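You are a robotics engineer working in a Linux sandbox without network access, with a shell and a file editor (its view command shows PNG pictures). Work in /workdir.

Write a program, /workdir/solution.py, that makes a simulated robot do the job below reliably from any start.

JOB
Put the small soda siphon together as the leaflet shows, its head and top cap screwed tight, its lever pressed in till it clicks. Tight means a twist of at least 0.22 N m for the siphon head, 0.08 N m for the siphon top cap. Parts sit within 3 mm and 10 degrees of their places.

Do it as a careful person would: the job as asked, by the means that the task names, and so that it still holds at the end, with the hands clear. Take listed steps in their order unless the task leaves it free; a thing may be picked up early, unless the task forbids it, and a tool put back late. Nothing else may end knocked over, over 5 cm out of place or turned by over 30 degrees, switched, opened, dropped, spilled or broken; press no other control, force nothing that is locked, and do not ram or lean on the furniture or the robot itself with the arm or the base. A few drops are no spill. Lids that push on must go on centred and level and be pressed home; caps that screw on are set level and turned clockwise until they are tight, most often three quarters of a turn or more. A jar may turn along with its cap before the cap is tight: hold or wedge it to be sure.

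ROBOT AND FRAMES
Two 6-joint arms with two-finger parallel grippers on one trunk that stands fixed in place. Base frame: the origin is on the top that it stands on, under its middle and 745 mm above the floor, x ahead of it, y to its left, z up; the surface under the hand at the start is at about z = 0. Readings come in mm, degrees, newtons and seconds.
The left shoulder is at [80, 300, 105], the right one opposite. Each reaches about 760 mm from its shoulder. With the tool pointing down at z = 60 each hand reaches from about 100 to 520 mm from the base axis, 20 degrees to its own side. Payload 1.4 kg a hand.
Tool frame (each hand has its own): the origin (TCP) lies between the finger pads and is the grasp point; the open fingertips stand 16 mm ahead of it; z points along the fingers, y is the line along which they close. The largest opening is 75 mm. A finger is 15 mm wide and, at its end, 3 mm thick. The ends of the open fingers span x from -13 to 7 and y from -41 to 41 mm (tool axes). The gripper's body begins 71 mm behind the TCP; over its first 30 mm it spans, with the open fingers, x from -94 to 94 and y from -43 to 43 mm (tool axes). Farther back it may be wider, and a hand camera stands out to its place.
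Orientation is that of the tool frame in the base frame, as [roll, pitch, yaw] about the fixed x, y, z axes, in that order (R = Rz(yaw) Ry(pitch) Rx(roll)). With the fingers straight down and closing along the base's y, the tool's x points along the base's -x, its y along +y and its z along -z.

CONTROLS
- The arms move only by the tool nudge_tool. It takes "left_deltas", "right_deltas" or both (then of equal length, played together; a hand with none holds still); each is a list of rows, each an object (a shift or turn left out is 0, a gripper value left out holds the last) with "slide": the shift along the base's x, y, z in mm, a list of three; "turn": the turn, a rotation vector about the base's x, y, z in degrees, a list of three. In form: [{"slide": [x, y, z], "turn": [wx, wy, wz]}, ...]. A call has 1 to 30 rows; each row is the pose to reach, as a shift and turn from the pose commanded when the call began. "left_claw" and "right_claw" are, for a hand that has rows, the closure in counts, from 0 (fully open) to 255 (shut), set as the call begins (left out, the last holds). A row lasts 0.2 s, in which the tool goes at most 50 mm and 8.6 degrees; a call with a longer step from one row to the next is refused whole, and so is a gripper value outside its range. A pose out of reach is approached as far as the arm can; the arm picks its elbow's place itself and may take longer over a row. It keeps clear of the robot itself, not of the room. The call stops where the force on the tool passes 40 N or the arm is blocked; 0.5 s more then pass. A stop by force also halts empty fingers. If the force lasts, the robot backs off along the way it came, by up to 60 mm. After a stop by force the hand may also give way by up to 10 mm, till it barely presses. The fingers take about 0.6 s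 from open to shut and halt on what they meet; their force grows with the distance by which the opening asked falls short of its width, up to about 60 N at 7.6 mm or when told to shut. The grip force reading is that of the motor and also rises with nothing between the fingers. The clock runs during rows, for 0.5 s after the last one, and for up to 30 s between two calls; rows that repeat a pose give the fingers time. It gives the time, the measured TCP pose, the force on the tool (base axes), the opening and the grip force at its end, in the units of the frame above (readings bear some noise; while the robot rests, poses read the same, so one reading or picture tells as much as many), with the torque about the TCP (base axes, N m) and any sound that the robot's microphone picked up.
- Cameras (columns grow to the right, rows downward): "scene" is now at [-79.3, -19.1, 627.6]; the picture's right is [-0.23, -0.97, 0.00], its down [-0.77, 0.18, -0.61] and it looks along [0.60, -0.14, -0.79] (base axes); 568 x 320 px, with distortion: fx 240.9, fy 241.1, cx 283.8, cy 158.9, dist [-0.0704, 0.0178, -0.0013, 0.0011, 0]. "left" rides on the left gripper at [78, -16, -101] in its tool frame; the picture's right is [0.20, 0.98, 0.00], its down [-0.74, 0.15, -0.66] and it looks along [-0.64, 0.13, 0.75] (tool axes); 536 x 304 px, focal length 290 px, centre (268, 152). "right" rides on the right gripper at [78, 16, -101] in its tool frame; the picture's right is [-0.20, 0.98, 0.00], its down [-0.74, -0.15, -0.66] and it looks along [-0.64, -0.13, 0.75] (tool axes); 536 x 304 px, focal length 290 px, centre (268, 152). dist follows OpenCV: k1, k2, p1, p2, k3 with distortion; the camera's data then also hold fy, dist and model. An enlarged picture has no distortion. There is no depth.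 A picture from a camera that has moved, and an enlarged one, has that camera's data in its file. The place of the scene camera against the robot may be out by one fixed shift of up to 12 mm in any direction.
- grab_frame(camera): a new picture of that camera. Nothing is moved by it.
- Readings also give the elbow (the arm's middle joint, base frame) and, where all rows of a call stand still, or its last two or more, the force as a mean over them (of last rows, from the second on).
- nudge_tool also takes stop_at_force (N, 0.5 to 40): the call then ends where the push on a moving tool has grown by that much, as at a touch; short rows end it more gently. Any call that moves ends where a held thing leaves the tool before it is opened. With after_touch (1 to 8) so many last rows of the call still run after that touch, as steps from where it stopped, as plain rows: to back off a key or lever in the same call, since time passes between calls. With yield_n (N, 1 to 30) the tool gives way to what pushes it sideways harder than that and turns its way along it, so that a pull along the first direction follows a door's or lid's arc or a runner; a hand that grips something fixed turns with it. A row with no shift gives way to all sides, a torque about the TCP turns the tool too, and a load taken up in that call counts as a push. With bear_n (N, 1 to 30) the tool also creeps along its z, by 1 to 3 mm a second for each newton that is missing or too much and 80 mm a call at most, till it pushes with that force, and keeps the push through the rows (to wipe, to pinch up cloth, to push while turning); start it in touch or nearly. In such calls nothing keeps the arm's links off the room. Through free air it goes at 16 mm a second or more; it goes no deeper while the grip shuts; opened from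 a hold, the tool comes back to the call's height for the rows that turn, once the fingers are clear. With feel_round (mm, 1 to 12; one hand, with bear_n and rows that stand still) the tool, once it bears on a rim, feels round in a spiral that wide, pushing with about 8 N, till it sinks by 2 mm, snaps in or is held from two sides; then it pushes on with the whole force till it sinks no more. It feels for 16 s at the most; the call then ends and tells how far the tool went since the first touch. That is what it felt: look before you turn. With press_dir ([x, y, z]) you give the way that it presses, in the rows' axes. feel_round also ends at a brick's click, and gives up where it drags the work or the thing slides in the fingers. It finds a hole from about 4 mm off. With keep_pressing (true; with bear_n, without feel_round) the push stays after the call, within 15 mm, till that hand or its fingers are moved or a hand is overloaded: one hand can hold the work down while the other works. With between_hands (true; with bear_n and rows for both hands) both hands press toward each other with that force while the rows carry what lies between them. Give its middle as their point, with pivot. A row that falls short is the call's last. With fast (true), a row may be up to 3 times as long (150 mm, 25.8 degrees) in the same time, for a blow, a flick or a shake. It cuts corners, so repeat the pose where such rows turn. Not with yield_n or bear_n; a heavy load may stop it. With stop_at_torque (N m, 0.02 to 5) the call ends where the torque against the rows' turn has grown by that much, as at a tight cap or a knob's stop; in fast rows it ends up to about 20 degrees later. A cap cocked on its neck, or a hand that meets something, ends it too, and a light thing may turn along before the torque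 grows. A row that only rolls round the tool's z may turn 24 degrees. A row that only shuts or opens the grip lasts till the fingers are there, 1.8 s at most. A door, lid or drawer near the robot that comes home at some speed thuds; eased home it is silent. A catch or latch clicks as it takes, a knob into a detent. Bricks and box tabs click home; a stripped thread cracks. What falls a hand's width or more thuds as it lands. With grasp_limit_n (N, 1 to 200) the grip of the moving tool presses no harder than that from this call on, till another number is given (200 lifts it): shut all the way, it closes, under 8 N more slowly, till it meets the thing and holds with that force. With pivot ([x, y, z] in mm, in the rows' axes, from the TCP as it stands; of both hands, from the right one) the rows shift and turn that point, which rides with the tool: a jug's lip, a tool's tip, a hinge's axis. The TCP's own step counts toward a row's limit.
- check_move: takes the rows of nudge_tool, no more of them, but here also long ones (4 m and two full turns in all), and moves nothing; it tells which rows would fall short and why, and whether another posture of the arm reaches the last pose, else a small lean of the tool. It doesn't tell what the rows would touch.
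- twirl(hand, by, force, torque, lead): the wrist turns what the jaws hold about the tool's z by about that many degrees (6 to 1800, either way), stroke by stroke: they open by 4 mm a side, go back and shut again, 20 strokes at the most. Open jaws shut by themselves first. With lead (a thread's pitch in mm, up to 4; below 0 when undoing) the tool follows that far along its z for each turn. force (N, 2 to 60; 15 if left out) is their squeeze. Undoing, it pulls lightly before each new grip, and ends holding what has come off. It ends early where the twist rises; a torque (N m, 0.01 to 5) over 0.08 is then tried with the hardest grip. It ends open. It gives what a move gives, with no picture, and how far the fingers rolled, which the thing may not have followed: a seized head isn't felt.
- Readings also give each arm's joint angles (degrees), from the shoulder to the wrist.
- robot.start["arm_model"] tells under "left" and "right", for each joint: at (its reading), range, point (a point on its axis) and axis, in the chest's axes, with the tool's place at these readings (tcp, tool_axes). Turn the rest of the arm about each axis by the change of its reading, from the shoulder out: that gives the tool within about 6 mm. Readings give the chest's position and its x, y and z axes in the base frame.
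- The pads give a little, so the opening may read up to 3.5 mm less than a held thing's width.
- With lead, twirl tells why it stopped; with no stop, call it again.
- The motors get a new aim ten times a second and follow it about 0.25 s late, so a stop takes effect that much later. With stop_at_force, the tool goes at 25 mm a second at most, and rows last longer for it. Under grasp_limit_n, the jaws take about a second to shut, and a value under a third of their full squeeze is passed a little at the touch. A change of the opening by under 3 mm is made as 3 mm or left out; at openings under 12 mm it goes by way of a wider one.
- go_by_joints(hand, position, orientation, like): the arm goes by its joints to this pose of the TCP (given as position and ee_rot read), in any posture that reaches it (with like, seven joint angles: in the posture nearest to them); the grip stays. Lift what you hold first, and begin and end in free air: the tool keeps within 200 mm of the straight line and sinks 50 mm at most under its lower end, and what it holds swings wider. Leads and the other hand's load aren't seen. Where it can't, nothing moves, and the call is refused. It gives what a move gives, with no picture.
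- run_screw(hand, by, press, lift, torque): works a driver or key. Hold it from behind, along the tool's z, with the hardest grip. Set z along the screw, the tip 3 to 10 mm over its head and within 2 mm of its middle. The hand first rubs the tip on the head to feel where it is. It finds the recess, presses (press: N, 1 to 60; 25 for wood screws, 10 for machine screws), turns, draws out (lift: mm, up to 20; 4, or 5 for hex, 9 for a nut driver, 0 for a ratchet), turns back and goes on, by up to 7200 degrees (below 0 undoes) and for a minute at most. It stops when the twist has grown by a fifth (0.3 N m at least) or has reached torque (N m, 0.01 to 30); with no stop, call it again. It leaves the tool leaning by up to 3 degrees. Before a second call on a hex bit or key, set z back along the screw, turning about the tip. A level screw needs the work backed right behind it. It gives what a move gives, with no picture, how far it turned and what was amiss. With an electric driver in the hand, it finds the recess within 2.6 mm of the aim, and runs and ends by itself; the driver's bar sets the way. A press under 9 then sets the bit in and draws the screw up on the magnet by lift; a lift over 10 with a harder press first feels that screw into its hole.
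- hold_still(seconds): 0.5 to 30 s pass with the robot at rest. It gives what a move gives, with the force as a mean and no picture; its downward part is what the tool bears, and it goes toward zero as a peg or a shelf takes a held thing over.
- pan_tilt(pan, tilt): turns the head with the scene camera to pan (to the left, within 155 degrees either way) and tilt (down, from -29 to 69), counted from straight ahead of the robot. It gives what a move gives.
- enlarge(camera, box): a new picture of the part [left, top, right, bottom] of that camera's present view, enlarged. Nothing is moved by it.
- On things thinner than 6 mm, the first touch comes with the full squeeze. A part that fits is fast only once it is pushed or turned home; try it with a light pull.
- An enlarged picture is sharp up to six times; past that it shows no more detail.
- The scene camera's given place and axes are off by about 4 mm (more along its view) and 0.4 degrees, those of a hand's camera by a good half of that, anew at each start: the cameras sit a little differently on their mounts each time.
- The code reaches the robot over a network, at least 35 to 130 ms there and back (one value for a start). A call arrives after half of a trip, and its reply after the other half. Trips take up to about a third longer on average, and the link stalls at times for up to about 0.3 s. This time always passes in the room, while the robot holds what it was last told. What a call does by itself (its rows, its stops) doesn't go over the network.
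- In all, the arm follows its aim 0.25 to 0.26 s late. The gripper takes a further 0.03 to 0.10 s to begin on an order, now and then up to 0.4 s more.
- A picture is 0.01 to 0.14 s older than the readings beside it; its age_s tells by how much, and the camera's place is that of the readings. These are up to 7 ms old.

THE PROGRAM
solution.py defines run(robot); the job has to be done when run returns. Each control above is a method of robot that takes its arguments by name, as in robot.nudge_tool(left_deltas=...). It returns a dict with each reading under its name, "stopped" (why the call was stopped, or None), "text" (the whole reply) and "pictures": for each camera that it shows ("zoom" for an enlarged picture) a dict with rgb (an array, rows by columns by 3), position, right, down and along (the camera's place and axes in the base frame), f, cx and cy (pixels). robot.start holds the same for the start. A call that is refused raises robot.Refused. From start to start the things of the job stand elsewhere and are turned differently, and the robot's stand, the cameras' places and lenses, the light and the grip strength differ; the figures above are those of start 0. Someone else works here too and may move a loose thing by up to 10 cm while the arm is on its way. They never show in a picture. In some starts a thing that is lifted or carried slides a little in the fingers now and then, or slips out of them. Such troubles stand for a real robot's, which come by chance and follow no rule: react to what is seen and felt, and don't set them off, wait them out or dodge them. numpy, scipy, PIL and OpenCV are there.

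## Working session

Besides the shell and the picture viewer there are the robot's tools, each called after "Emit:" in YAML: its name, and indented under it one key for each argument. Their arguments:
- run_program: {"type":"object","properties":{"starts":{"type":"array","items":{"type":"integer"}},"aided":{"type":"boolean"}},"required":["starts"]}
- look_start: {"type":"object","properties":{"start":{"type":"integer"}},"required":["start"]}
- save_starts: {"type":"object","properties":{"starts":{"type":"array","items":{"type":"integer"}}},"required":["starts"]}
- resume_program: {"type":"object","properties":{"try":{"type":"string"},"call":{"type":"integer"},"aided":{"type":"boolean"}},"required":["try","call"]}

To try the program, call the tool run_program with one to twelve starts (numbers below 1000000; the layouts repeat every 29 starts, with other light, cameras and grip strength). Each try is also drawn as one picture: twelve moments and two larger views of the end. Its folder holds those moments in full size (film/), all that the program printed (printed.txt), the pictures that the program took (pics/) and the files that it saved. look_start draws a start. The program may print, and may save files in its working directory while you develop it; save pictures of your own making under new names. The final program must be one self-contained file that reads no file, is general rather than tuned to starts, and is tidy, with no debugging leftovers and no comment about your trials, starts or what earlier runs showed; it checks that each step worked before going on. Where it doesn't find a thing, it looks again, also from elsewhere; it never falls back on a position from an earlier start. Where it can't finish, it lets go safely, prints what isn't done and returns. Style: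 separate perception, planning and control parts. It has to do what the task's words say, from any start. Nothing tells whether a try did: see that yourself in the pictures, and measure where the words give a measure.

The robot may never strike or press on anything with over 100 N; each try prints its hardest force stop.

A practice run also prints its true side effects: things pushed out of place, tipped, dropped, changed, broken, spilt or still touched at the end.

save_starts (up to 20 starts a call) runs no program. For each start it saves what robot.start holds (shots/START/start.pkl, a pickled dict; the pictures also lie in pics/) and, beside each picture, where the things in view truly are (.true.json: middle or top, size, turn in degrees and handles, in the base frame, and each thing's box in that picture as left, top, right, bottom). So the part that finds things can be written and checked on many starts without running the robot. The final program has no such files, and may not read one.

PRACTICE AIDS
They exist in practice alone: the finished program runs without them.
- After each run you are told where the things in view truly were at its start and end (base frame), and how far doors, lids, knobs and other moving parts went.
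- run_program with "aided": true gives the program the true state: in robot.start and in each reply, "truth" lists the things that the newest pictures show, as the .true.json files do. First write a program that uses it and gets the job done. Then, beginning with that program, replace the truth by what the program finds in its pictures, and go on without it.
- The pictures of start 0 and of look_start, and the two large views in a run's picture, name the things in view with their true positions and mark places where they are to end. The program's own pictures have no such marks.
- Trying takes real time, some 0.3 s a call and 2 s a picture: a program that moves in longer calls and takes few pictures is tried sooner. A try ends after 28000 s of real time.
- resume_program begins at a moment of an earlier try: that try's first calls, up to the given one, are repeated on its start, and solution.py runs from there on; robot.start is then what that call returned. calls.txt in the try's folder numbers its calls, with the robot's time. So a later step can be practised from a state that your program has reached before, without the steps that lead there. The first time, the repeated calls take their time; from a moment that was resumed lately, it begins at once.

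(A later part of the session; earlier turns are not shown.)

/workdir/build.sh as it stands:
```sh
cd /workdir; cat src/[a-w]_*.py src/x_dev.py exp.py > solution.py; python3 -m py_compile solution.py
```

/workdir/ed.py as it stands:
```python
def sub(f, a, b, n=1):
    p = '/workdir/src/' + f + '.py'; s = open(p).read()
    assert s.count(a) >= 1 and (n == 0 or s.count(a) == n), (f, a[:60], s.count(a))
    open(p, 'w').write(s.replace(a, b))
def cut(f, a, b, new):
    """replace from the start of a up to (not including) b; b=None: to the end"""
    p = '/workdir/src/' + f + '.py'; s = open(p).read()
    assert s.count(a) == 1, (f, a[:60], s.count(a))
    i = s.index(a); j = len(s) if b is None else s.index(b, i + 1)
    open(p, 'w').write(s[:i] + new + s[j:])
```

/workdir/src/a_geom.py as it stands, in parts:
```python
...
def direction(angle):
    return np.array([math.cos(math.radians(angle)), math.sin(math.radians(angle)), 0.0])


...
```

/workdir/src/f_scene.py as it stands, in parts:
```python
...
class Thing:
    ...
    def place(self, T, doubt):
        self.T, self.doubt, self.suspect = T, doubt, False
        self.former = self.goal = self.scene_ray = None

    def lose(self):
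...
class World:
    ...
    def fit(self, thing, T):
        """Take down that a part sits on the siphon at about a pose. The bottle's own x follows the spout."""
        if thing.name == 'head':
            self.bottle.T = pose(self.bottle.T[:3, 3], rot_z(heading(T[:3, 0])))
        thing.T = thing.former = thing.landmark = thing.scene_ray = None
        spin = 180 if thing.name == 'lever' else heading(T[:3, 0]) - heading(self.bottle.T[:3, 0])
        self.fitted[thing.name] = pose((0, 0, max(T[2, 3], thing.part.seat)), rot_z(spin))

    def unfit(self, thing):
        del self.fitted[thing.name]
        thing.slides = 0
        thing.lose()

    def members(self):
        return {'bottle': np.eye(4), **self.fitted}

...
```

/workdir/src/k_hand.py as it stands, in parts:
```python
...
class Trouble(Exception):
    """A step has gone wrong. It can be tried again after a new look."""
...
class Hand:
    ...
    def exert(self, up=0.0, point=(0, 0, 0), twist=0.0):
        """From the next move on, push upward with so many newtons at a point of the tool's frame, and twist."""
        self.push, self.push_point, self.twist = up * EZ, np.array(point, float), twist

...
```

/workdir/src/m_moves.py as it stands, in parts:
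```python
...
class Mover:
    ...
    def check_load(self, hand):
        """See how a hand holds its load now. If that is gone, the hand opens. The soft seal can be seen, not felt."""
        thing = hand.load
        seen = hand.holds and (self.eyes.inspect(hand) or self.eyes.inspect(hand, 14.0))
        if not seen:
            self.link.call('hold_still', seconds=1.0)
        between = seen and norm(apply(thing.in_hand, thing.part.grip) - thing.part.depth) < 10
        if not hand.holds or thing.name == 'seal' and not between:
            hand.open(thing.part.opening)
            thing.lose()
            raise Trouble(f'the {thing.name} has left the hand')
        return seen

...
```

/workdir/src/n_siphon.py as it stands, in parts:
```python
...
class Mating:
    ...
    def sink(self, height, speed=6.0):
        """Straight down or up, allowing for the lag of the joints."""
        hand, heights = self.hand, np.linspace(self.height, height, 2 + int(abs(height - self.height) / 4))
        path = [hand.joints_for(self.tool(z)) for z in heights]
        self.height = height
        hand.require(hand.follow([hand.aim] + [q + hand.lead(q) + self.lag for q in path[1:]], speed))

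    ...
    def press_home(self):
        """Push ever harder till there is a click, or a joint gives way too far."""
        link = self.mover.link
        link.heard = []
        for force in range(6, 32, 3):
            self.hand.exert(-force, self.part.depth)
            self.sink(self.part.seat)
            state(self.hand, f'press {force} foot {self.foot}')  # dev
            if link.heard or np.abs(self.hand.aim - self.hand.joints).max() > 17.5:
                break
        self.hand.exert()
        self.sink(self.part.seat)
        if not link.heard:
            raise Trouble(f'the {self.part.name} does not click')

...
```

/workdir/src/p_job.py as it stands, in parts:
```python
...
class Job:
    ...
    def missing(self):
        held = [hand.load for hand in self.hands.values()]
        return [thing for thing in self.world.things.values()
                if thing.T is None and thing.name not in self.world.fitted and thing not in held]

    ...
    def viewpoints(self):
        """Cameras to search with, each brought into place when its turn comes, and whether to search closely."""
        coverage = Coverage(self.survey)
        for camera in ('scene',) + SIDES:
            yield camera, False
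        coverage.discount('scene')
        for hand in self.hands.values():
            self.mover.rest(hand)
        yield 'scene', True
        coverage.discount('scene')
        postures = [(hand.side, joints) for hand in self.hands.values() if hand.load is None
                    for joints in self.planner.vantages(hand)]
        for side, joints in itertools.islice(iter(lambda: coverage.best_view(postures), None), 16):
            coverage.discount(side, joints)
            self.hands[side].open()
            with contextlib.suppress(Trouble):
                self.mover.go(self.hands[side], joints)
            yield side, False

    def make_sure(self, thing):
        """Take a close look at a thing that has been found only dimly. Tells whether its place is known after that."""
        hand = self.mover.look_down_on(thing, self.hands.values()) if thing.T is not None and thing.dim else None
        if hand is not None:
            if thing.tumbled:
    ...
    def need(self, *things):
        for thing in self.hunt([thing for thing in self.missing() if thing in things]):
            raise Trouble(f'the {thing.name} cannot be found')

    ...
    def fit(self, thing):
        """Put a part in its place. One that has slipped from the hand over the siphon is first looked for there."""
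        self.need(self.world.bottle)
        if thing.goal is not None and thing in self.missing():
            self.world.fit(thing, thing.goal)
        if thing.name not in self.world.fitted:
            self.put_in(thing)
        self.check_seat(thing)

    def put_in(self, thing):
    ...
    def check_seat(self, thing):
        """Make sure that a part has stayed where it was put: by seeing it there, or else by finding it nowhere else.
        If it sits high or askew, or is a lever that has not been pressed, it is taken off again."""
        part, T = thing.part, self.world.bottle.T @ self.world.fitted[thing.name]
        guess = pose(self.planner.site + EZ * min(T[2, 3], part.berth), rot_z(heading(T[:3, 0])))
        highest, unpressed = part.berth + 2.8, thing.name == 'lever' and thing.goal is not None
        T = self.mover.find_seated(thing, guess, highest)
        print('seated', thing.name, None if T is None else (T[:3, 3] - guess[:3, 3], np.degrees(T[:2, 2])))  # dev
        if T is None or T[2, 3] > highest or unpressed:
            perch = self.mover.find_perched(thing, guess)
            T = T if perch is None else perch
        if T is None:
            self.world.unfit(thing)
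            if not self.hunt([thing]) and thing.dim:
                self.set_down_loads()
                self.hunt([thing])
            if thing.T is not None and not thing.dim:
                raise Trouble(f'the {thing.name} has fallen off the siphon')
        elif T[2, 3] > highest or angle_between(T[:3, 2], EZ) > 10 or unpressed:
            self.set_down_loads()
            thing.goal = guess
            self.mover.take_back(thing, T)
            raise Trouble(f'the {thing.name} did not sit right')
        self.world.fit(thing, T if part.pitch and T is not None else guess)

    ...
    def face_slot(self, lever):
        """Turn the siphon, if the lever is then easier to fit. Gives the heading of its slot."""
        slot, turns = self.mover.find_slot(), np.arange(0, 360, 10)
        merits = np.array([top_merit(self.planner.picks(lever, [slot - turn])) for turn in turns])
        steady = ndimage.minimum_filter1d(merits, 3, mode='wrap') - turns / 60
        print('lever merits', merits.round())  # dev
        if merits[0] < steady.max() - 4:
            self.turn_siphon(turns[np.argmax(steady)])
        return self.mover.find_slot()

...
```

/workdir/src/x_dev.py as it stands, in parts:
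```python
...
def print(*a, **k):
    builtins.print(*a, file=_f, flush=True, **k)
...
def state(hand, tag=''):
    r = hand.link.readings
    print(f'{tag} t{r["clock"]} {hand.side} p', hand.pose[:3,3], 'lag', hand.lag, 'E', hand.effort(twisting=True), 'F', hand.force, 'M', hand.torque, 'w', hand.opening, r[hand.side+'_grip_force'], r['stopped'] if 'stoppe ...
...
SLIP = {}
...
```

```bash
cd /workdir && grep -l "^seated .* None" runs/09[0-4]_*/out.txt runs/08[4-9]_*/out.txt | wc -l; ls -d runs/09[0-4]_* runs/08[4-9]_* | wc -l; grep "^seated .* None" runs/09[0-4]_*/out.txt runs/08[4-9]_*/out.txt; cat > e1.py <<'E'
from ed import *
sub('m_moves', """            thing.lose()
            raise Trouble(f'the {thing.name} has left the hand')""", """            thing.lose()
            if thing.goal is not None:
                self.world.fit(thing, thing.goal)
            raise Trouble(f'the {thing.name} has left the hand')""")
sub('m_moves', '''        """See how a hand holds its load now. If that is gone, the hand opens. The soft seal can be seen, not felt."""
''', '''        """See how a hand holds its load now; the soft seal can only be seen, not felt. If the load is gone, the hand
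        opens. A part that was over the siphon then counts as being on it, till a look has shown otherwise."""
''')
sub('p_job', '''        """Put a part in its place. One that has slipped from the hand over the siphon is first looked for there."""
        self.need(self.world.bottle)
        if thing.goal is not None and thing in self.missing():
            self.world.fit(thing, thing.goal)
        if thing.name not in self.world.fitted:
            self.put_in(thing)
        self.check_seat(thing)
''', '''        """Put a part in its place and check it, or else check a later part that has slipped onto it from the hand."""
        self.need(self.world.bottle)
        if thing.name not in self.world.fitted:
            self.put_in(thing)
        self.check_seat(self.world.things[list(self.world.fitted)[-1]])
''')
sub('p_job', """            if thing.T is not None and not thing.dim:
                raise""", """            if thing.T is not None and not thing.dim or unpressed:
                raise""")
sub('n_siphon', """        for force in range(6, 32, 3):
            self.hand.exert(-force, self.part.depth)
            self.sink(self.part.seat)
            state(self.hand, f'press {force} foot {self.foot}')  # dev
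            if link.heard or np.abs(self.hand.aim - self.hand.joints).max() > 17.5:
                break
""", """        with contextlib.suppress(Trouble):
            for force in range(6, 32, 3):
                self.hand.exert(-force, self.part.depth)
                self.sink(self.part.seat)
                state(self.hand, f'press {force} foot {self.foot}')  # dev
                if link.heard or np.abs(self.hand.aim - self.hand.joints).max() > 17.5:
                    break
""")
E
python3 e1.py; cat src/k_hand.py | sed -n 1,260p
```

```text
0
105


# =====================================================================================
# Control: the link to the robot and the two hands
# =====================================================================================

class Trouble(Exception):
    """A step has gone wrong. It can be tried again after a new look."""


class Link:
    """The robot's tools, and the newest readings that they gave."""

    def __init__(self, robot):
        self.robot, self.heard = robot, []
        self.note(robot.start)

    def note(self, reply):
        self.readings = reply
        self.poses = {side: read_pose(side, reply) for side in SIDES}

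    def call(self, tool, **arguments):
        try:
            reply = getattr(self.robot, tool)(**arguments)
        except self.robot.Refused as refusal:
            raise Trouble(f'{tool} was refused: {refusal}') from None
        if 'clock' in reply:
            self.note(reply)
            shortfalls = (line for line in reply['text'].splitlines() if 'out of reach' in line)
            reply['stopped'] = reply['stopped'] or next(shortfalls, None)
        if reply.get('heard'):
            self.heard.append(reply['heard'])
        return reply


def eased(costs):
    """Indices into a path, whose steps cost so many rows each, for rows that start and end gently."""
    total = np.cumsum(np.r_[0.0, costs])
    count = 1
    while True:
        k = np.arange(count) + 0.75
        rates = np.minimum(1.0, np.minimum(k, k[::-1]) / 2.0)
        if rates.sum() >= total[-1]:
            indices = np.arange(len(total))
            return np.interp(np.cumsum(rates) / rates.sum() * total[-1], total + 1e-9 * indices, indices)
        count += 1


class Hand:
    """An arm with its gripper. Poses are true ones, as far as the calibration knows; the aim is the joints' command."""

    PLAY = 0.11

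    def __init__(self, link, model):
        self.link, self.model, self.side = link, model, model.side
        self.aim = self.read
        self.play, self.friction = 0.0, 9.0
        self.claw = 0
        self.load, self.width, self.attempts = None, 0.0, 0
        self.push, self.push_point, self.twist = np.zeros(3), np.zeros(3), 0.0

    @property
    def read(self):
        return inverse(self.side, self.link.poses[self.side])

    @property
    def joints(self):
        return self.read + (self.play, 0, 0, 0, 0, 0)

    @property
    def pose(self):
        return self.model.true_pose(self.joints)

    @property
    def opening(self):
        return self.link.readings[self.side + '_grip_width']

    @property
    def idle(self):
        return self.load is None and self.claw < 255

    @property
    def holds(self):
        """Whether the fingers are still as far apart as their load kept them."""
        return self.opening > self.width - min(4.0, self.width / 2)

    @property
    def force(self):
        return np.array(self.link.readings[self.side + '_contact_force'], float)

    @property
    def torque(self):
        return np.array(self.link.readings[self.side + '_wrist_torque'], float)

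    @property
    def lag(self):
        """How far the TCP is from where its aim should hold it: large where something is in the way."""
        return self.link.poses[self.side][:3, 3] - forward(self.side, self.aim - self.lead(self.read))[:3, 3]

    @property
    def hindrance(self):
        """How much of the lag is more than friction accounts for."""
        return norm(self.lag) - self.friction - max(0.0, outreach(self.side, self.aim) - 400) / 25

    @property
    def strain(self):
        """How far the joints trail their aim, beyond what the hand's push accounts for."""
        return self.aim - self.joints - self.lead(self.joints)

    def lead(self, joints):
        """How far the aim must be ahead of the soft joints for the hand's push and its twist about the upright."""
        if not self.push.any() and not self.twist:
            return np.zeros(6)
        return levers(self.side, joints, self.push_point) @ np.r_[self.push, 0, 0, self.twist] / JOINT_SPRING

    def exert(self, up=0.0, point=(0, 0, 0), twist=0.0):
        """From the next move on, push upward with so many newtons at a point of the tool's frame, and twist."""
        self.push, self.push_point, self.twist = up * EZ, np.array(point, float), twist

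    def effort(self, point=(0, 0, 0), twisting=False):
        """The force with which a point of the tool pushes on the room, and the twist, by the strain of the joints."""
        A = levers(self.side, self.read, point)[:, [0, 1, 2, 5] if twisting else [0, 1, 2]]
        strain = (self.aim - self.read) * JOINT_SPRING
        return np.linalg.lstsq(A / JOINT_FRICTION[:, None], strain / JOINT_FRICTION, rcond=None)[0]

    def balls(self, bare=False):
        """The balls of the hand and, unless it is taken bare, of its load."""
        own = hand_balls(self.side, self.opening)
        if bare or self.load is None:
            return own
        return np.vstack([own, moved_balls(self.load.in_hand, self.load.body.balls)])

    def arm_balls(self, joints=None, bare=False):
        """The balls of the whole arm as it stands, or in some postures."""
        centres, radii = arm_balls(self.model, self.joints if joints is None else joints, self.balls(bare))
        return np.c_[centres.reshape(-1, 3), np.tile(radii, len(centres))]

    def joints_for(self, T, give=1.0):
        """The posture for a pose. A joint that would pass its limit by no more than so many degrees stays there."""
        joints = self.model.joints_for(T)
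        if joint_margin(self.side, joints) < -give:
            raise Trouble(f'the {self.side} hand cannot reach its goal')
        return np.clip(joints, JOINT_LOW[self.side] - 1, JOINT_HIGH[self.side] + 1)

    def send(self, aims, **options):
        """One call, with a row for each aim. Gives the reply."""
        start, before = forward(self.side, self.aim), self.read[0]
        rows = [{'slide': (T[:3, 3] - start[:3, 3]).tolist(), 'turn': rotvec(T[:3, :3] @ start[:3, :3].T).tolist()}
                for T in (forward(self.side, aim) for aim in aims)]
        reply = self.link.call('nudge_tool', **{self.side + '_deltas': rows}, **options)
        for swing in np.diff([before] + [aim[0] + before - self.aim[0] for aim in aims[:-1]] + [self.read[0]]):
            self.play = float(np.clip(self.play - swing, -self.PLAY, self.PLAY))
        self.aim = self.read if reply['stopped'] or 'bear_n' in options else aims[-1]
        return reply

    def follow(self, path, speed=36.0, turn=7.5, **options):
        """Run through a dense path of aims at so many millimetres and degrees a row. Gives why it stopped, or None."""
        path = np.array(path)
        poses = [forward(self.side, aim) for aim in path]
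        costs = np.array([max(np.divide(gap(a, b), (speed, turn))) for a, b in zip(poses, poses[1:])])
        costs = np.maximum(costs, np.abs(np.diff(path, axis=0)).max(1) / 10.0)
        calls = math.ceil(costs.sum() / 24 + 1e-6)
        shares = costs.sum() * np.arange(1, calls + 1) / calls
        ends = np.minimum(np.searchsorted(np.cumsum(costs), shares) + 1, len(costs))
        for first, last in zip(np.r_[0, ends[:-1]], ends):
            at = first + eased(costs[first:last])
            aims = np.stack([np.interp(at, np.arange(len(path)), q) for q in path.T], 1)
            stopped = self.send(aims, **options)['stopped']
            if stopped:
                return stopped
        return None

    def require(self, stopped):
        if stopped:
            raise Trouble(f'the {self.side} hand was stopped: {stopped}')

    def give_up(self):
        """Leave a goal that the hand has fallen short of. In case friction did that, allow for more from now on."""
        self.friction = min(self.friction + 1.5, 15.0)
        raise Trouble(f'the {self.side} hand is held back')

    def travel(self, corners, speed=36.0):
        """Follow a planned path through free air."""
        path = np.vstack([between_joints(a, b, 8.0)[1:] for a, b in zip(corners, corners[1:])])
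        self.require(self.follow([self.aim] + [joints + self.lead(joints) for joints in path], speed))
        if self.hindrance > 0:
            self.send([self.aim])
        if self.hindrance > 0:
            self.aim = self.read
            self.give_up()

    def sweep(self, poses, keep_lag=False, give=1.0, **options):
        """Go through closely spaced poses. The joints' present lag is kept, or fades out."""
        lag = self.strain
        fade = np.ones(len(poses)) if keep_lag else np.linspace(1, 0, len(poses) + 1)[1:]
        path = [self.joints_for(T, give) for T in poses]
        return self.follow([self.aim] + [q + self.lead(q) + lag * share for q, share in zip(path, fade)], **options)

    def line(self, goal, speed=12.0, keep_lag=False):
        """Go straight to a pose, or as nearly as the joints' limits allow."""
        start = self.pose
        count = 1 + int(max(np.divide(gap(start, goal), (5.0, 2.0))))
        poses = [blend(start, goal, (k + 1) / count) for k in range(count)]
        self.require(self.sweep(poses, keep_lag, 8.0, speed=speed, turn=5.0))

    def miss(self, goal, point=(0, 0, 0)):
        """From a point of the tool's frame to where it would be with the hand at the goal."""
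        return apply(goal, point) - apply(self.pose, point)

    def reach(self, goal, point=(0, 0, 0), across=0.6, rise=1.0, speed=12.0):
        """Go to a pose in a straight line, and creep till a point of the tool's frame is that near to its place.
        The joints stick and slip, so their lag is averaged over the tries, and the later tries ask for less."""
        joints, trim = self.joints_for(goal), 0.0
        if max(np.divide(gap(self.pose, goal), (4.0, 2.0))) > 1:
            self.line(goal, speed)
        for attempt in range(18):
            miss = self.miss(goal, point)
            if max(norm(miss[:2]) / across, abs(miss[2]) / rise, gap(self.pose, goal)[1] / 0.9) < max(1.0, attempt / 8):
                return
            if self.hindrance > 0:
                self.line(self.pose)
                break
            trim = (trim + self.strain) / 2
            self.require(self.send([joints + self.lead(joints) + trim + 0.3 * (joints - self.joints)])['stopped'])
        if norm(self.miss(goal, point)) > 4:
            self.give_up()

    def set_claw(self, counts, **options):
        self.claw = counts
        return self.send([self.aim], **{self.side + '_claw': counts}, **options)

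    def relax(self, keep_weight=False):
        """Stop pushing, and stay."""
        if not (keep_weight and self.load):
            self.exert()
        self.line(self.pose, 8.0)

    def open(self, width=75.0):
        self.load = None
        self.exert()
        counts = round(255 * (1 - width / 75.0))
        if counts != self.claw:
            self.set_claw(counts, grasp_limit_n=200)

    def pinch(self, width):
        """Bring the fingers to an opening, as for a soft thing that any set force would crush."""
        self.open(width)
        self.send([self.aim])

    def close(self, force):
        """Shut the fingers with that force, and wait till they rest. Gives the opening."""
        self.set_claw(255, grasp_limit_n=force)
        for _ in range(4):
            before = self.opening
            self.send([self.aim])
            if abs(self.opening - before) < 0.5:
                break
        return self.opening
```

```bash
cd /workdir && cat > exp.py <<'E'
RESUME = None
_run2 = run
def run(robot):
    seed = int(abs(sum(robot.start['left_position']) * 10 + sum(robot.start['right_position']) * 1000))
    rng = np.random.default_rng(seed)
    def off(r, dz): a = rng.uniform(0, 360); return (*(r * direction(a))[:2], dz)
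    if rng.random() < 0.3: SLIP.update(seal=[off(rng.uniform(1, 4), 4)])
    if rng.random() < 0.6: SLIP.update(head=[off(rng.uniform(0, 2), 3)])
    for name in rng.choice(['plunger', 'lever', 'lever', 'spring', 'cap'], 2, replace=False):
        SLIP[str(name)] = [off(rng.uniform(0, 1.5), rng.choice([3, -4]) if name == 'lever' else 3)]
    print('SLIP', {k: np.round(v, 1).tolist() for k, v in SLIP.items()})
    _run2(robot)
E
sh build.sh
```

```text
(no output)
```

Emit:
run_program:
  starts: [225,226,227,228,229,230,231,232,233,234,235,236]

```text
start 225: the program ran to its end; ended at 1147 s after 797 calls; force stops 0; side effects: none; picture: runs/096_start225/film.png
truly, at the start (base frame, mm): small siphon bottle middle [258.0, 44.0, 93.0], turned 41.0 degrees; neck seal middle [586.0, 244.0, 6.0], turned -163.0 degrees; dip tube middle [422.0, 163.0, 100.0], turned -140.0 degrees; valve plunger middle [335.0, 111.0, 19.0], turned -24.0 degrees; valve spring middle [120.0, 129.0, 8.0], turned 164.0 degrees; siphon head middle [328.0, 276.0, 13.0], turned 138.0 degrees; siphon lever middle [114.0, 9.0, 7.0], turned 72.0 degrees; siphon top cap middle [208.0, 164.0, 14.0], turned 69.0 degrees; tube stand middle [422.0, 163.0, 25.0], turned -140.0 degrees; siphon leaflet middle [811.0, 195.0, 133.0], turned -134.0 degrees
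truly, at the end (base frame, mm): small siphon bottle middle [262.0, 35.0, 93.0], turned 135.0 degrees; neck seal middle [261.0, 35.0, 184.0], turned -100.0 degrees; siphon head middle [276.0, 22.0, 202.0], turned 138.0 degrees; siphon lever middle [242.0, 53.0, 225.0], turned 137.0 degrees; siphon top cap middle [262.0, 35.0, 238.0], turned 96.0 degrees
Trouble: slipped on purpose: head
Trouble: slipped on purpose: lever
Trouble: the lever did not sit right
Trouble: the lever cannot be fitted as it is held
Trouble: the lever is not where it was
The siphon is put together.

start 226: the program ran to its end; ended at 955 s after 657 calls; force stops 0; side effects: none; picture: runs/096_start226/film.png
truly, at the start (base frame, mm): small siphon bottle middle [200.0, 196.0, 93.0], turned -138.0 degrees; neck seal middle [261.0, 348.0, 6.0], turned 164.0 degrees; dip tube middle [207.0, 557.0, 100.0], turned -56.0 degrees; valve plunger middle [-14.0, 274.0, 19.0], turned 176.0 degrees; siphon head middle [-39.0, 611.0, 13.0], turned -57.0 degrees; siphon lever middle [243.0, 39.0, 7.0], turned -21.0 degrees; siphon top cap middle [365.0, 68.0, 14.0], turned -12.0 degrees; bicarbonate box middle [505.0, -220.0, 85.0], turned -100.0 degrees; siphon leaflet middle [424.0, 621.0, 133.0], turned -87.0 degrees; tube stand middle [207.0, 557.0, 25.0], turned -56.0 degrees
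truly, at the end (base frame, mm): small siphon bottle middle [300.0, -46.0, 93.0], turned -175.0 degrees; valve plunger middle [302.0, -44.0, 225.0], turned 159.0 degrees; valve spring middle [169.0, 419.0, 8.0], turned 62.0 degrees; siphon head middle [286.0, -59.0, 202.0], turned 42.0 degrees; siphon lever middle [560.0, 237.0, 7.0], turned -58.0 degrees; siphon top cap middle [365.0, 68.0, 14.0], turned -12.0 degrees
  STOPPED 76 stopped in row 7 (right hand): the held thing left the tool; the commanded pose is now the measur
Trouble: the right hand was stopped: stopped in row 7 (right hand): the held thing left the tool; the commande
Trouble: slipped on purpose: lever
Trouble: the lever has fallen off the siphon
Trouble: there is no way to grip the lever
Trouble: there is no way to grip the lever
Trouble: there is no way to grip the lever
Trouble: there is no way to grip the lever
Trouble: there is no way to grip the lever
Trouble: there is no way to grip the lever
Trouble: there is no way to grip the lever
Trouble: there is no way to grip the lever
Trouble: there is no way to grip the lever
Trouble: there is no way to grip the lever
Trouble: there is no way to grip the lever
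Not done: put the lever in place; put the spring in place; put the cap in place; screw the cap tight; take the

start 227: the program ran to its end; ended at 1372 s after 1007 calls; force stops 0; side effects: none; picture: runs/096_start227/film.png
truly, at the start (base frame, mm): small siphon bottle middle [344.0, -41.0, 93.0], turned -79.0 degrees; neck seal middle [243.0, 87.0, 6.0], turned 143.0 degrees; dip tube middle [455.0, -111.0, 100.0], turned -173.0 degrees; valve plunger middle [384.0, -121.0, 19.0], turned -107.0 degrees; valve spring middle [359.0, 125.0, 8.0], turned 156.0 degrees; siphon head middle [422.0, 65.0, 13.0], turned 79.0 degrees; siphon lever middle [277.0, 32.0, 7.0], turned -167.0 degrees; siphon top cap middle [148.0, -111.0, 14.0], turned 95.0 degrees; tube stand middle [455.0, -111.0, 25.0], turned -173.0 degrees; siphon leaflet middle [743.0, -301.0, 133.0], turned -180.0 degrees
truly, at the end (base frame, mm): small siphon bottle middle [339.0, -54.0, 93.0], turned -11.0 degrees; valve spring middle [339.0, -55.0, 231.0], turned 137.0 degrees; siphon head middle [352.0, -68.0, 202.0], turned 131.0 degrees; siphon lever middle [322.0, -34.0, 225.0], turned 131.0 degrees; siphon top cap middle [339.0, -54.0, 238.0], turned 126.0 degrees
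Trouble: the seal is not where it was
  STOPPED 181 stopped in row 5 (left hand): the held thing left the tool; the commanded pose is now the measur
Trouble: the left hand was stopped: stopped in row 5 (left hand): the held thing left the tool; the commanded 
Trouble: slipped on purpose: head
Trouble: slipped on purpose: lever
Trouble: the lever has fallen off the siphon
Trouble: slipped on purpose: spring
The siphon is put together.

start 228: the program ran to its end; ended at 1312 s after 863 calls; force stops 0; side effects: none; picture: runs/096_start228/film.png
truly, at the start (base frame, mm): small siphon bottle middle [409.0, 18.0, 93.0], turned -104.0 degrees; neck seal middle [350.0, -102.0, 6.0], turned -158.0 degrees; dip tube middle [301.0, 168.0, 100.0], turned -77.0 degrees; valve plunger middle [173.0, -74.0, 19.0], turned -165.0 degrees; valve spring middle [413.0, -191.0, 8.0], turned -129.0 degrees; siphon head middle [376.0, 323.0, 13.0], turned 71.0 degrees; siphon lever middle [236.0, -154.0, 7.0], turned 15.0 degrees; siphon top cap middle [553.0, -313.0, 14.0], turned 151.0 degrees; tube stand middle [301.0, 168.0, 25.0], turned -77.0 degrees; siphon leaflet middle [616.0, 265.0, 133.0], turned -91.0 degrees; bicarbonate box middle [655.0, -570.0, 85.0], turned -100.0 degrees
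truly, at the end (base frame, mm): small siphon bottle middle [403.0, 15.0, 93.0], turned -105.0 degrees; siphon head middle [391.0, 0.0, 202.0], turned 53.0 degrees; siphon lever middle [419.0, 37.0, 225.0], turned 53.0 degrees; siphon top cap middle [403.0, 15.0, 238.0], turned -165.0 degrees
Trouble: slipped on purpose: plunger
Trouble: slipped on purpose: lever
Trouble: the lever did not sit right
The siphon is put together.

start 229: the program ran to its end; ended at 1152 s after 814 calls; force stops 0; side effects: none; picture: runs/096_start229/film.png
truly, at the start (base frame, mm): small siphon bottle middle [240.0, -13.0, 93.0], turned 113.0 degrees; neck seal middle [396.0, -48.0, 6.0], turned 126.0 degrees; dip tube middle [336.0, 180.0, 100.0], turned -152.0 degrees; valve plunger middle [237.0, 97.0, 19.0], turned -83.0 degrees; valve spring middle [124.0, 5.0, 8.0], turned -95.0 degrees; siphon head middle [185.0, 249.0, 13.0], turned -126.0 degrees; siphon lever middle [227.0, -125.0, 7.0], turned 129.0 degrees; siphon top cap middle [142.0, -104.0, 14.0], turned 135.0 degrees; tube stand middle [336.0, 180.0, 25.0], turned -152.0 degrees; bicarbonate box middle [131.0, -513.0, 85.0], turned -145.0 degrees; siphon leaflet middle [700.0, 153.0, 133.0], turned -135.0 degrees
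truly, at the end (base frame, mm): small siphon bottle middle [302.0, 6.0, 93.0], turned 122.0 degrees; siphon head middle [291.0, -10.0, 202.0], turned 57.0 degrees; siphon lever middle [316.0, 28.0, 225.0], turned 57.0 degrees; siphon top cap middle [302.0, 6.0, 238.0], turned 176.0 degrees
Trouble: slipped on purpose: head
Trouble: slipped on purpose: lever
Trouble: the lever did not sit right
The siphon is put together.

start 230: the program ran to its end; ended at 1554 s after 1039 calls; force stops 0; side effects: none; picture: runs/096_start230/film.png
truly, at the start (base frame, mm): small siphon bottle middle [18.0, 543.0, 93.0], turned -30.0 degrees; dip tube middle [231.0, 565.0, 100.0], turned -102.0 degrees; valve plunger middle [-12.0, 292.0, 19.0], turned 95.0 degrees; valve spring middle [228.0, 143.0, 8.0], turned -40.0 degrees; siphon head middle [198.0, 436.0, 13.0], turned 134.0 degrees; siphon lever middle [242.0, 206.0, 7.0], turned -37.0 degrees; siphon top cap middle [154.0, 218.0, 14.0], turned -70.0 degrees; bicarbonate box middle [505.0, -220.0, 85.0], turned -100.0 degrees; tube stand middle [231.0, 564.0, 25.0], turned -102.0 degrees; siphon leaflet middle [433.0, 685.0, 133.0], turned -89.0 degrees
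truly, at the end (base frame, mm): small siphon bottle middle [299.0, 2.0, 93.0], turned -180.0 degrees; valve plunger middle [299.0, 2.0, 224.0], turned 142.0 degrees; siphon head middle [292.0, -16.0, 202.0], turned 67.0 degrees; siphon lever middle [310.0, 26.0, 225.0], turned 67.0 degrees; siphon top cap middle [299.0, 2.0, 238.0], turned -155.0 degrees
Trouble: the bottle is not where it was
Trouble: the seal is not where it was
Trouble: slipped on purpose: seal
Trouble: slipped on purpose: head
Trouble: slipped on purpose: lever
Trouble: the lever did not sit right
Trouble: the grip on the plunger failed
Trouble: slipped on purpose: cap
The siphon is put together.

start 231: the program ran to its end; ended at 1103 s after 772 calls; force stops 0; side effects: none; picture: runs/096_start231/film.png
truly, at the start (base frame, mm): small siphon bottle middle [300.0, -47.0, 93.0], turned 64.0 degrees; neck seal middle [246.0, 70.0, 6.0], turned -71.0 degrees; dip tube middle [392.0, 293.0, 100.0], turned -107.0 degrees; valve plunger middle [64.0, -139.0, 19.0], turned 133.0 degrees; siphon head middle [345.0, 99.0, 13.0], turned -55.0 degrees; siphon lever middle [198.0, 31.0, 7.0], turned 143.0 degrees; siphon top cap middle [307.0, -183.0, 14.0], turned 71.0 degrees; tube stand middle [392.0, 293.0, 25.0], turned -107.0 degrees; bicarbonate box middle [131.0, -513.0, 85.0], turned -145.0 degrees; siphon leaflet middle [716.0, 141.0, 133.0], turned -142.0 degrees
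truly, at the end (base frame, mm): small siphon bottle middle [285.0, -49.0, 93.0], turned 143.0 degrees; siphon head middle [296.0, -65.0, 202.0], turned 124.0 degrees; siphon lever middle [271.0, -27.0, 225.0], turned 124.0 degrees; siphon top cap middle [285.0, -49.0, 238.0], turned 107.0 degrees
Trouble: slipped on purpose: seal
Trouble: slipped on purpose: plunger
Trouble: slipped on purpose: spring
The siphon is put together.

start 232: the program ran to its end; ended at 1596 s after 953 calls; force stops 0; side effects: none; picture: runs/096_start232/film.png
truly, at the start (base frame, mm): small siphon bottle middle [331.0, 57.0, 93.0], turned 171.0 degrees; neck seal middle [259.0, 216.0, 6.0], turned -167.0 degrees; dip tube middle [496.0, -14.0, 100.0], turned -170.0 degrees; valve plunger middle [358.0, -58.0, 19.0], turned -108.0 degrees; valve spring middle [438.0, -229.0, 8.0], turned 137.0 degrees; siphon head middle [396.0, -142.0, 13.0], turned -134.0 degrees; siphon lever middle [205.0, -148.0, 7.0], turned -41.0 degrees; siphon top cap middle [224.0, -15.0, 14.0], turned 165.0 degrees; tube stand middle [496.0, -14.0, 25.0], turned -170.0 degrees; siphon leaflet middle [755.0, -280.0, 133.0], turned -178.0 degrees
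truly, at the end (base frame, mm): small siphon bottle middle [340.0, 45.0, 93.0], turned -27.0 degrees; valve spring middle [438.0, -229.0, 8.0], turned 137.0 degrees; siphon head middle [326.0, 58.0, 202.0], turned -44.0 degrees; siphon lever middle [316.0, -120.0, 7.0], turned 1.0 degrees; siphon top cap middle [224.0, -15.0, 14.0], turned 165.0 degrees
Trouble: slipped on purpose: head
Trouble: slipped on purpose: plunger
Trouble: slipped on purpose: lever
Trouble: the lever did not sit right
Trouble: the grip on the plunger failed
Trouble: the plunger cannot be found
Trouble: the plunger cannot be found
Trouble: the plunger cannot be found
Trouble: the plunger cannot be found
Trouble: the plunger cannot be found
Trouble: the plunger cannot be found
Trouble: the plunger cannot be found
Trouble: the plunger cannot be found
Trouble: the plunger cannot be found
Not done: put the plunger in place; put the lever in place; put the spring in place; put the cap in place; scr

start 233: the program ran to its end; ended at 1036 s after 739 calls; force stops 0; side effects: none; picture: runs/096_start233/film.png
truly, at the start (base frame, mm): small siphon bottle middle [364.0, 47.0, 93.0], turned 119.0 degrees; neck seal middle [264.0, 236.0, 6.0], turned 165.0 degrees; dip tube middle [538.0, 289.0, 100.0], turned -151.0 degrees; valve plunger middle [452.0, 220.0, 19.0], turned 121.0 degrees; valve spring middle [410.0, 189.0, 8.0], turned 52.0 degrees; siphon head middle [404.0, 478.0, 13.0], turned 156.0 degrees; siphon lever middle [178.0, -65.0, 7.0], turned 13.0 degrees; siphon top cap middle [109.0, 50.0, 14.0], turned -165.0 degrees; tube stand middle [538.0, 289.0, 25.0], turned -151.0 degrees; bicarbonate box middle [202.0, -442.0, 85.0], turned -145.0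 degrees; siphon leaflet middle [784.0, 206.0, 133.0], turned -140.0 degrees
truly, at the end (base frame, mm): small siphon bottle middle [361.0, 43.0, 93.0], turned 9.0 degrees; valve plunger middle [362.0, 43.0, 224.0], turned -17.0 degrees; valve spring middle [361.0, 43.0, 231.0], turned 28.0 degrees; siphon head middle [345.0, 54.0, 202.0], turned -34.0 degrees; siphon lever middle [383.0, 28.0, 225.0], turned -35.0 degrees; siphon top cap middle [361.0, 43.0, 238.0], turned -70.0 degrees
Trouble: slipped on purpose: seal
Trouble: slipped on purpose: spring
Trouble: slipped on purpose: cap
The siphon is put together.

start 234: the program ran to its end; ended at 1127 s after 820 calls; force stops 0; side effects: none; picture: runs/096_start234/film.png
truly, at the start (base frame, mm): small siphon bottle middle [200.0, 26.0, 93.0], turned -77.0 degrees; neck seal middle [355.0, 370.0, 6.0], turned 173.0 degrees; dip tube middle [390.0, 261.0, 100.0], turned -54.0 degrees; valve plunger middle [315.0, -205.0, 19.0], turned 25.0 degrees; valve spring middle [357.0, -39.0, 8.0], turned 14.0 degrees; siphon head middle [233.0, 130.0, 13.0], turned 17.0 degrees; siphon lever middle [455.0, -92.0, 7.0], turned 84.0 degrees; siphon top cap middle [484.0, -216.0, 14.0], turned 53.0 degrees; tube stand middle [390.0, 261.0, 25.0], turned -54.0 degrees; bicarbonate box middle [655.0, -470.0, 85.0], turned -100.0 degrees; siphon leaflet middle [595.0, 448.0, 133.0], turned -93.0 degrees
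truly, at the end (base frame, mm): small siphon bottle middle [202.0, 27.0, 93.0], turned -78.0 degrees; dip tube middle [203.0, 27.0, 113.0], turned -102.0 degrees; siphon head middle [197.0, 8.0, 202.0], turned 75.0 degrees; siphon lever middle [209.0, 53.0, 225.0], turned 76.0 degrees; siphon top cap middle [202.0, 27.0, 238.0], turned 107.0 degrees
Trouble: slipped on purpose: seal
Trouble: the seal did not sit right
Trouble: the seal cannot be fitted as it is held
Trouble: slipped on purpose: head
Trouble: slipped on purpose: plunger
Trouble: slipped on purpose: spring
The siphon is put together.

start 235: the program ran to its end; ended at 1234 s after 862 calls; force stops 0; side effects: none; picture: runs/096_start235/film.png
truly, at the start (base frame, mm): small siphon bottle middle [108.0, -132.0, 93.0], turned 127.0 degrees; neck seal middle [374.0, 27.0, 6.0], turned 121.0 degrees; dip tube middle [330.0, 127.0, 100.0], turned -85.0 degrees; valve plunger middle [141.0, -236.0, 19.0], turned -140.0 degrees; siphon head middle [199.0, 248.0, 13.0], turned -7.0 degrees; siphon lever middle [487.0, -218.0, 7.0], turned 26.0 degrees; siphon top cap middle [252.0, -361.0, 14.0], turned -132.0 degrees; siphon leaflet middle [557.0, 363.0, 133.0], turned -95.0 degrees; tube stand middle [330.0, 127.0, 25.0], turned -85.0 degrees; bicarbonate box middle [605.0, -520.0, 85.0], turned -100.0 degrees
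truly, at the end (base frame, mm): small siphon bottle middle [228.0, -28.0, 93.0], turned -117.0 degrees; siphon head middle [240.0, -43.0, 202.0], turned 128.0 degrees; siphon lever middle [212.0, -7.0, 225.0], turned 128.0 degrees; siphon top cap middle [228.0, -28.0, 238.0], turned -19.0 degrees
Trouble: slipped on purpose: seal
Trouble: the seal did not sit right
Trouble: slipped on purpose: head
Trouble: slipped on purpose: lever
Trouble: the lever has fallen off the siphon
Trouble: slipped on purpose: spring
The siphon is put together.

start 236: the program ran to its end; ended at 1030 s after 726 calls; force stops 0; side effects: none; picture: runs/096_start236/film.png
truly, at the start (base frame, mm): small siphon bottle middle [398.0, 102.0, 93.0], turned -142.0 degrees; neck seal middle [269.0, 227.0, 6.0], turned 7.0 degrees; dip tube middle [354.0, 214.0, 100.0], turned -89.0 degrees; valve plunger middle [239.0, -321.0, 19.0], turned 56.0 degrees; valve spring middle [490.0, -188.0, 8.0], turned 49.0 degrees; siphon head middle [170.0, 158.0, 13.0], turned 104.0 degrees; siphon lever middle [279.0, -166.0, 7.0], turned 132.0 degrees; siphon top cap middle [347.0, -316.0, 14.0], turned -4.0 degrees; tube stand middle [354.0, 214.0, 25.0], turned -89.0 degrees; siphon leaflet middle [568.0, 384.0, 133.0], turned -95.0 degrees; bicarbonate box middle [605.0, -520.0, 85.0], turned -100.0 degrees
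truly, at the end (base frame, mm): small siphon bottle middle [319.0, -6.0, 93.0], turned -54.0 degrees; siphon head middle [333.0, -20.0, 202.0], turned 136.0 degrees; siphon lever middle [300.0, 12.0, 225.0], turned 136.0 degrees; siphon top cap middle [319.0, -6.0, 238.0], turned 47.0 degrees
Trouble: slipped on purpose: head
Trouble: slipped on purpose: spring
Trouble: slipped on purpose: cap
The siphon is put together.
```

```bash
cd /workdir; for s in 232 230; do echo == $s; awk '/SLIPPING lever/{f=1} f' runs/096_start$s/out.txt | grep -v "siphon \(left\|right\|scene\)\|examine" | cut -c1-170 | head -48; done; echo == 226; awk '/SLIPPING lever/{f=1} f' runs/096_start226/out.txt | grep -v "siphon \(left\|right\|scene\)\|examine col" | cut -c1-170 | head -50
```

```text
== 232
SLIPPING lever [  0.47   0.57 245.05]
Trouble: slipped on purpose: lever
  gone []
  # 105 seated lever 0.20 n116 [335.47  43.86 223.84] axis [ 1.72 -0.69]
  # 107 seated lever 0.12 n78 [335.75  43.63 209.62] axis [ 0.33 -0.08]
  # 109 seated lever 0.17 n103 [335.7   43.52 217.91] axis [-0.    1.19]
  # 111 seated lever 0.23 n37 [335.72  43.61 214.62] axis [ 0.22 -0.27]
  # 113 seated lever 0.17 n97 [335.8   43.7  221.94] axis [ 0.11 -0.68]
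seated lever None
  # 115 perched lever 0.55 n125 [335.1   43.97 227.32] axis [ 17.27 -12.29]
  # 117 perched both 0.60 n244 [335.66  43.9  228.08] axis [ 16.66 -15.21]
   scores [0.59, 0.61]
take back left 22.0943127147758 [ -0.13   0.3  228.08] [ 16.66 -15.21]
  # 118 sight bottle 0.76 n113 [335.65  43.39  -0.81] axis [ 0.16 -0.24]
at grasp t706.7 left p [351.98  26.93 233.45] lag [ 2.17  0.78 -0.97] E [-0.13  0.34  0.34 -0.01] F [-0.7  0.8 -2.2] M [-0.02 -0.01 -0.01] w 34.9 0.0 None {}
lifted t711.1 left p [351.85  25.95 261.84] lag [ 0.05 -0.69 -0.83] E [-0.21  0.25  0.29 -0.01] F [-5.8  5.2 -7.1] M [-0.05 -0.07 -0.02] w 12.8 42.5 None {}
Trouble: the lever did not sit right
  # 119 inspect lever 0.48 n218 [335.17  43.74 256.73] axis [ 15.96 -17.02]
   in hand change [-0.55  1.02  1.59] [ 0.92 -0.21 -0.36]
  gone []
seated plunger None
  # 121 perched plunger 0.57 n66 [338.09  41.97 217.89] axis [ 5.04 -4.84]
  # 123 perched both 0.53 n148 [334.62  45.33 220.93] axis [ 3.8  -4.77]
   scores [0.52, 0.54]
  # 124 inspect lever 0.65 n216 [ 288.14 -121.06   46.88] axis [10.14  0.39]
   in hand change [ 0.76 -0.01  0.16] [ 0.48 -0.42 -0.69]
put down t724.3 left p [ 312.51 -120.     30.19] lag [ 1.19 -0.63  2.83] E [ 0.74 -0.37 -0.13 -0.12] F [ 1.4 -6.9  0.4] M [0.04 0.05 0.03] w 12.8 42.2 None {}
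take back left 24.547998924844578 [ -0.96   1.91 220.93] [ 3.8  -4.77]
  # 125 sight bottle 0.52 n99 [337.74  43.14  -1.57] axis [-0.04 -0.09]
at grasp t736.5 left p [333.09  48.3  262.29] lag [-0.16 -0.43 -0.01] E [-0.09 -0.03  0.04  0.05] F [-2.   1.6 -2.3] M [-0.04 -0.03  0.  ] w 26.9 0.1 None {}
bad grip t739.3 left p [333.38  48.23 261.89] lag [ 0.54 -0.03 -0.41] E [-0.21  0.06  0.16  0.03] F [-0.3  0.7 -1.4] M [ 0.03 -0.01  0.01] w 0.0 0.0 None {}
Trouble: the grip on the plunger failed
  gone []
Trouble: the plunger cannot be found
  gone []
Trouble: the plunger cannot be found
  gone []
Trouble: the plunger cannot be found
  gone []
  # 132 sight plunger 0.03 n124 [604.38  76.93   9.35] axis [ 55.06 -11.91]
Trouble: the plunger cannot be found
  gone []
Trouble: the plunger cannot be found
  gone []
Trouble: the plunger cannot be found
  gone []
Trouble: the plunger cannot be found
  gone []
== 230
SLIPPING lever [  1.35  -0.05 241.46]
Trouble: slipped on purpose: lever
  gone []
  # 140 seated lever 0.11 n112 [298.8    1.9  221.35] axis [-0.1   0.11]
  # 142 seated lever 0.44 n75 [298.55   2.04 222.52] axis [0.82 0.35]
  # 144 seated lever 0.14 n88 [298.83   2.   215.4 ] axis [0.06 0.55]
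  # 146 seated lever 0.26 n49 [298.8    2.07 215.94] axis [0.09 0.03]
seated lever (array([-0.28, -0.02,  4.52]), array([0.82, 0.35]))
  # 148 perched lever 0.67 n36 [302.91  -3.8  218.74] axis [ 4.17 15.19]
  # 150 perched both 0.48 n103 [307.73   0.84 219.02] axis [ 4.57 18.44]
   scores [0.22, 0.55]
  # 151 perched lever 0.43 n112 [299.35   1.84 224.97] axis [ 9.35 19.04]
  # 153 perched both 0.33 n126 [303.02  -3.48 220.49] axis [ 5.43 16.47]
   scores [0.65, 0.2]
  # 154 perched both 0.56 n276 [298.63   2.42 229.34] axis [10.62 20.95]
   scores [0.54, 0.58]
take back right 14.881709974792024 [ -0.19   0.36 229.34] [10.62 20.95]
  # 155 sight bottle 0.82 n104 [298.62   3.38  -0.68] axis [ 0.16 -0.01]
at grasp t950.6 right p [308.57  24.64 234.87] lag [ 0.4  -1.55  2.42] E [ 0.07  0.64 -0.8  -0.02] F [ 1.1 -1.8  1.4] M [-0.04  0.    0.04] w 35.0 0.1 None {}
lifted t954.2 right p [308.15  25.43 261.35] lag [ 0.13 -0.53 -0.2 ] E [-0.02 -0.14 -0.07 -0.01] F [-1.5 -1.6 -2.9] M [ 0.03 -0.01  0.03] w 12.7 50.1 None {}
Trouble: the lever did not sit right
  # 156 inspect lever 0.58 n230 [298.99   2.99 256.88] axis [ 9.19 20.82]
   in hand change [ 0.69 -0.74 -1.29] [-0.84  0.28 -0.96]
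  gone []
seated plunger None
  # 158 perched plunger 0.58 n80 [299.74   2.14 218.92] axis [3.32 8.3 ]
  # 160 perched both 0.54 n158 [298.33  -0.41 221.82] axis [1.28 5.98]
   scores [0.57, 0.51]
  SOUND 599 thud
  # 161 inspect lever 0.65 n236 [ 249.66 -161.19   39.81] axis [10.95 -0.03]
   in hand change [-0.3   0.69  0.04] [-0.3  -0.07  1.23]
put down t965.5 right p [ 269.88 -159.85   22.06] lag [ 0.67 -0.26  1.44] E [-0.09  0.12  0.41 -0.13] F [ 0.3 -0.7  1.5] M [-0.02  0.05  0.03] w 12.7 49.9 None {}
take back right 23.728525049876648 [ -0.43  -2.69 221.82] [1.28 5.98]
  # 162 sight bottle 0.64 n99 [299.14   3.44  -1.12] axis [ 0.2  -0.13]
at grasp t980.1 right p [298.25  -4.41 264.14] lag [ 1.    0.4  -0.51] E [-0.03 -0.19  0.1  -0.04] F [6.8 5.3 6.9] M [-0.03  0.11  0.02] w 26.9 0.1 None {}
bad grip t982.8 right p [298.27  -4.76 263.95] lag [ 1.1   0.   -0.71] E [ 0.   -0.18  0.12  0.  ] F [-0.4 -0.8 -0.8] M [0.02 0.01 0.01] w 0.0 12.0 None {}
Trouble: the grip on the plunger failed
  gone []
  # 165 sight plunger 0.68 n142 [ 140.7  -242.74    8.23] axis [26.26 50.8 ]
  # 166 sight plunger 0.73 n193 [ 140.12 -243.89    5.99] axis [25.3  51.41]
approach plunger left 17 merit 83 lean 48 [-71.79  35.13  91.97  13.72  30.77  33.89]
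  # 167 sight plunger 0.56 n185 [ 140.85 -244.15    6.22] axis [26.02 51.04]
  # 168 sight plunger 0.54 n181 [ 139.97 -243.87    6.18] axis [25.27 51.42]
at grasp t1021.5 left p [ 157.84 -208.19   15.25] lag [ 2.79 -4.03  8.33] E [-0.12 -0.08 -1.94 -0.05] F [0.4 1.1 1.4] M [-0.04  0.    0.01] w 26.9 0.1 None {}
lifted t1026.2 left p [ 158.25 -205.46   34.48] lag [ 0.56  2.54 -5.91] E [0.   0.46 1.03 0.  ] F [-2.3  4.9 -2.1] M [-0.06  0.    0.02] w 4.3 20.5 None {}
  # 169 inspect plunger 0.64 n86 [ 141.87 -239.61   24.65] axis [24.4  51.78]
   in hand change [-0.7   0.9  -0.62] [ 0.93 -0.16 -1.64]
  # 170 inspect plunger 0.78 n84 [421.94 112.15  31.62] axis [-3.51 57.18]
== 226
SLIPPING lever [  0.08   0.57 245.89]
  SOUND 579 thud
Trouble: slipped on purpose: lever
  gone []
  # 142 seated lever 0.08 n107 [297.77 -44.38 213.05] axis [ 0.06 -0.21]
  # 144 seated lever 0.09 n77 [297.57 -44.51 212.84] axis [0.43 0.17]
  # 146 seated lever 0.26 n100 [297.63 -44.62 222.18] axis [0.07 0.2 ]
  # 148 seated lever 0.06 n58 [297.71 -44.48 219.03] axis [ 0.05 -0.04]
seated lever None
  # 150 perched lever 0.42 n11 [289.9  -43.67 217.02] axis [19.76 -1.97]
  # 152 perched lever 0.21 n68 [292.86 -49.69 219.44] axis [ 8.19 -2.26]
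  # 154 perched lever 0.23 n141 [304.12 -38.91 222.57] axis [-2.98  7.27]
  # 156 perched lever 0.79 n11 [293.94 -44.97 221.29] axis [ 4.11 19.32]
  # 158 perched both 0.23 n111 [292.   -46.79 220.59] axis [ 2.82 18.72]
   scores [0.51, 0.17]
  # 159 perched lever 0.28 n114 [287.1  -47.14 225.56] axis [ 17.93 -12.77]
  # 161 perched lever 0.46 n27 [290.97 -43.03 219.99] axis [ 9.9  15.51]
  # 162 examine lever m0.65 0.81 n78 [550.83 265.25   6.77] axis [-49.7  -28.51]
  # 163 examine lever m0.40 0.60 n196 [551.24 262.15   6.58] axis [-49.59 -28.7 ]
  # 164 examine lever m0.40 0.60 n196 [551.35 262.17   6.66] axis [-49.6  -28.69]
  # 165 sight lever 0.55 n251 [551.06 262.18   7.01] axis [-49.59 -28.7 ]
Trouble: the lever has fallen off the siphon
  gone []
  # 167 seated plunger 0.66 n34 [297.69 -44.48 204.67] axis [ 0.21 -0.29]
seated plunger (array([-0.04,  0.03, -0.33]), array([ 0.21, -0.29]))
===== STEP 7 put the lever in place: call 625 clock 908.3 real 1142 cpu 158
Trouble: there is no way to grip the lever
  gone []
Trouble: there is no way to grip the lever
  gone []
Trouble: there is no way to grip the lever
  gone []
Trouble: there is no way to grip the lever
  gone []
Trouble: there is no way to grip the lever
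  gone []
Trouble: there is no way to grip the lever
  gone []
Trouble: there is no way to grip the lever
  gone []
Trouble: there is no way to grip the lever
  gone []
Trouble: there is no way to grip the lever
  gone []
Trouble: there is no way to grip the lever
  gone []
Trouble: there is no way to grip the lever
Not done: put the lever in place; put the spring in place; put the cap in place; screw the cap tight; take the hands clear
```

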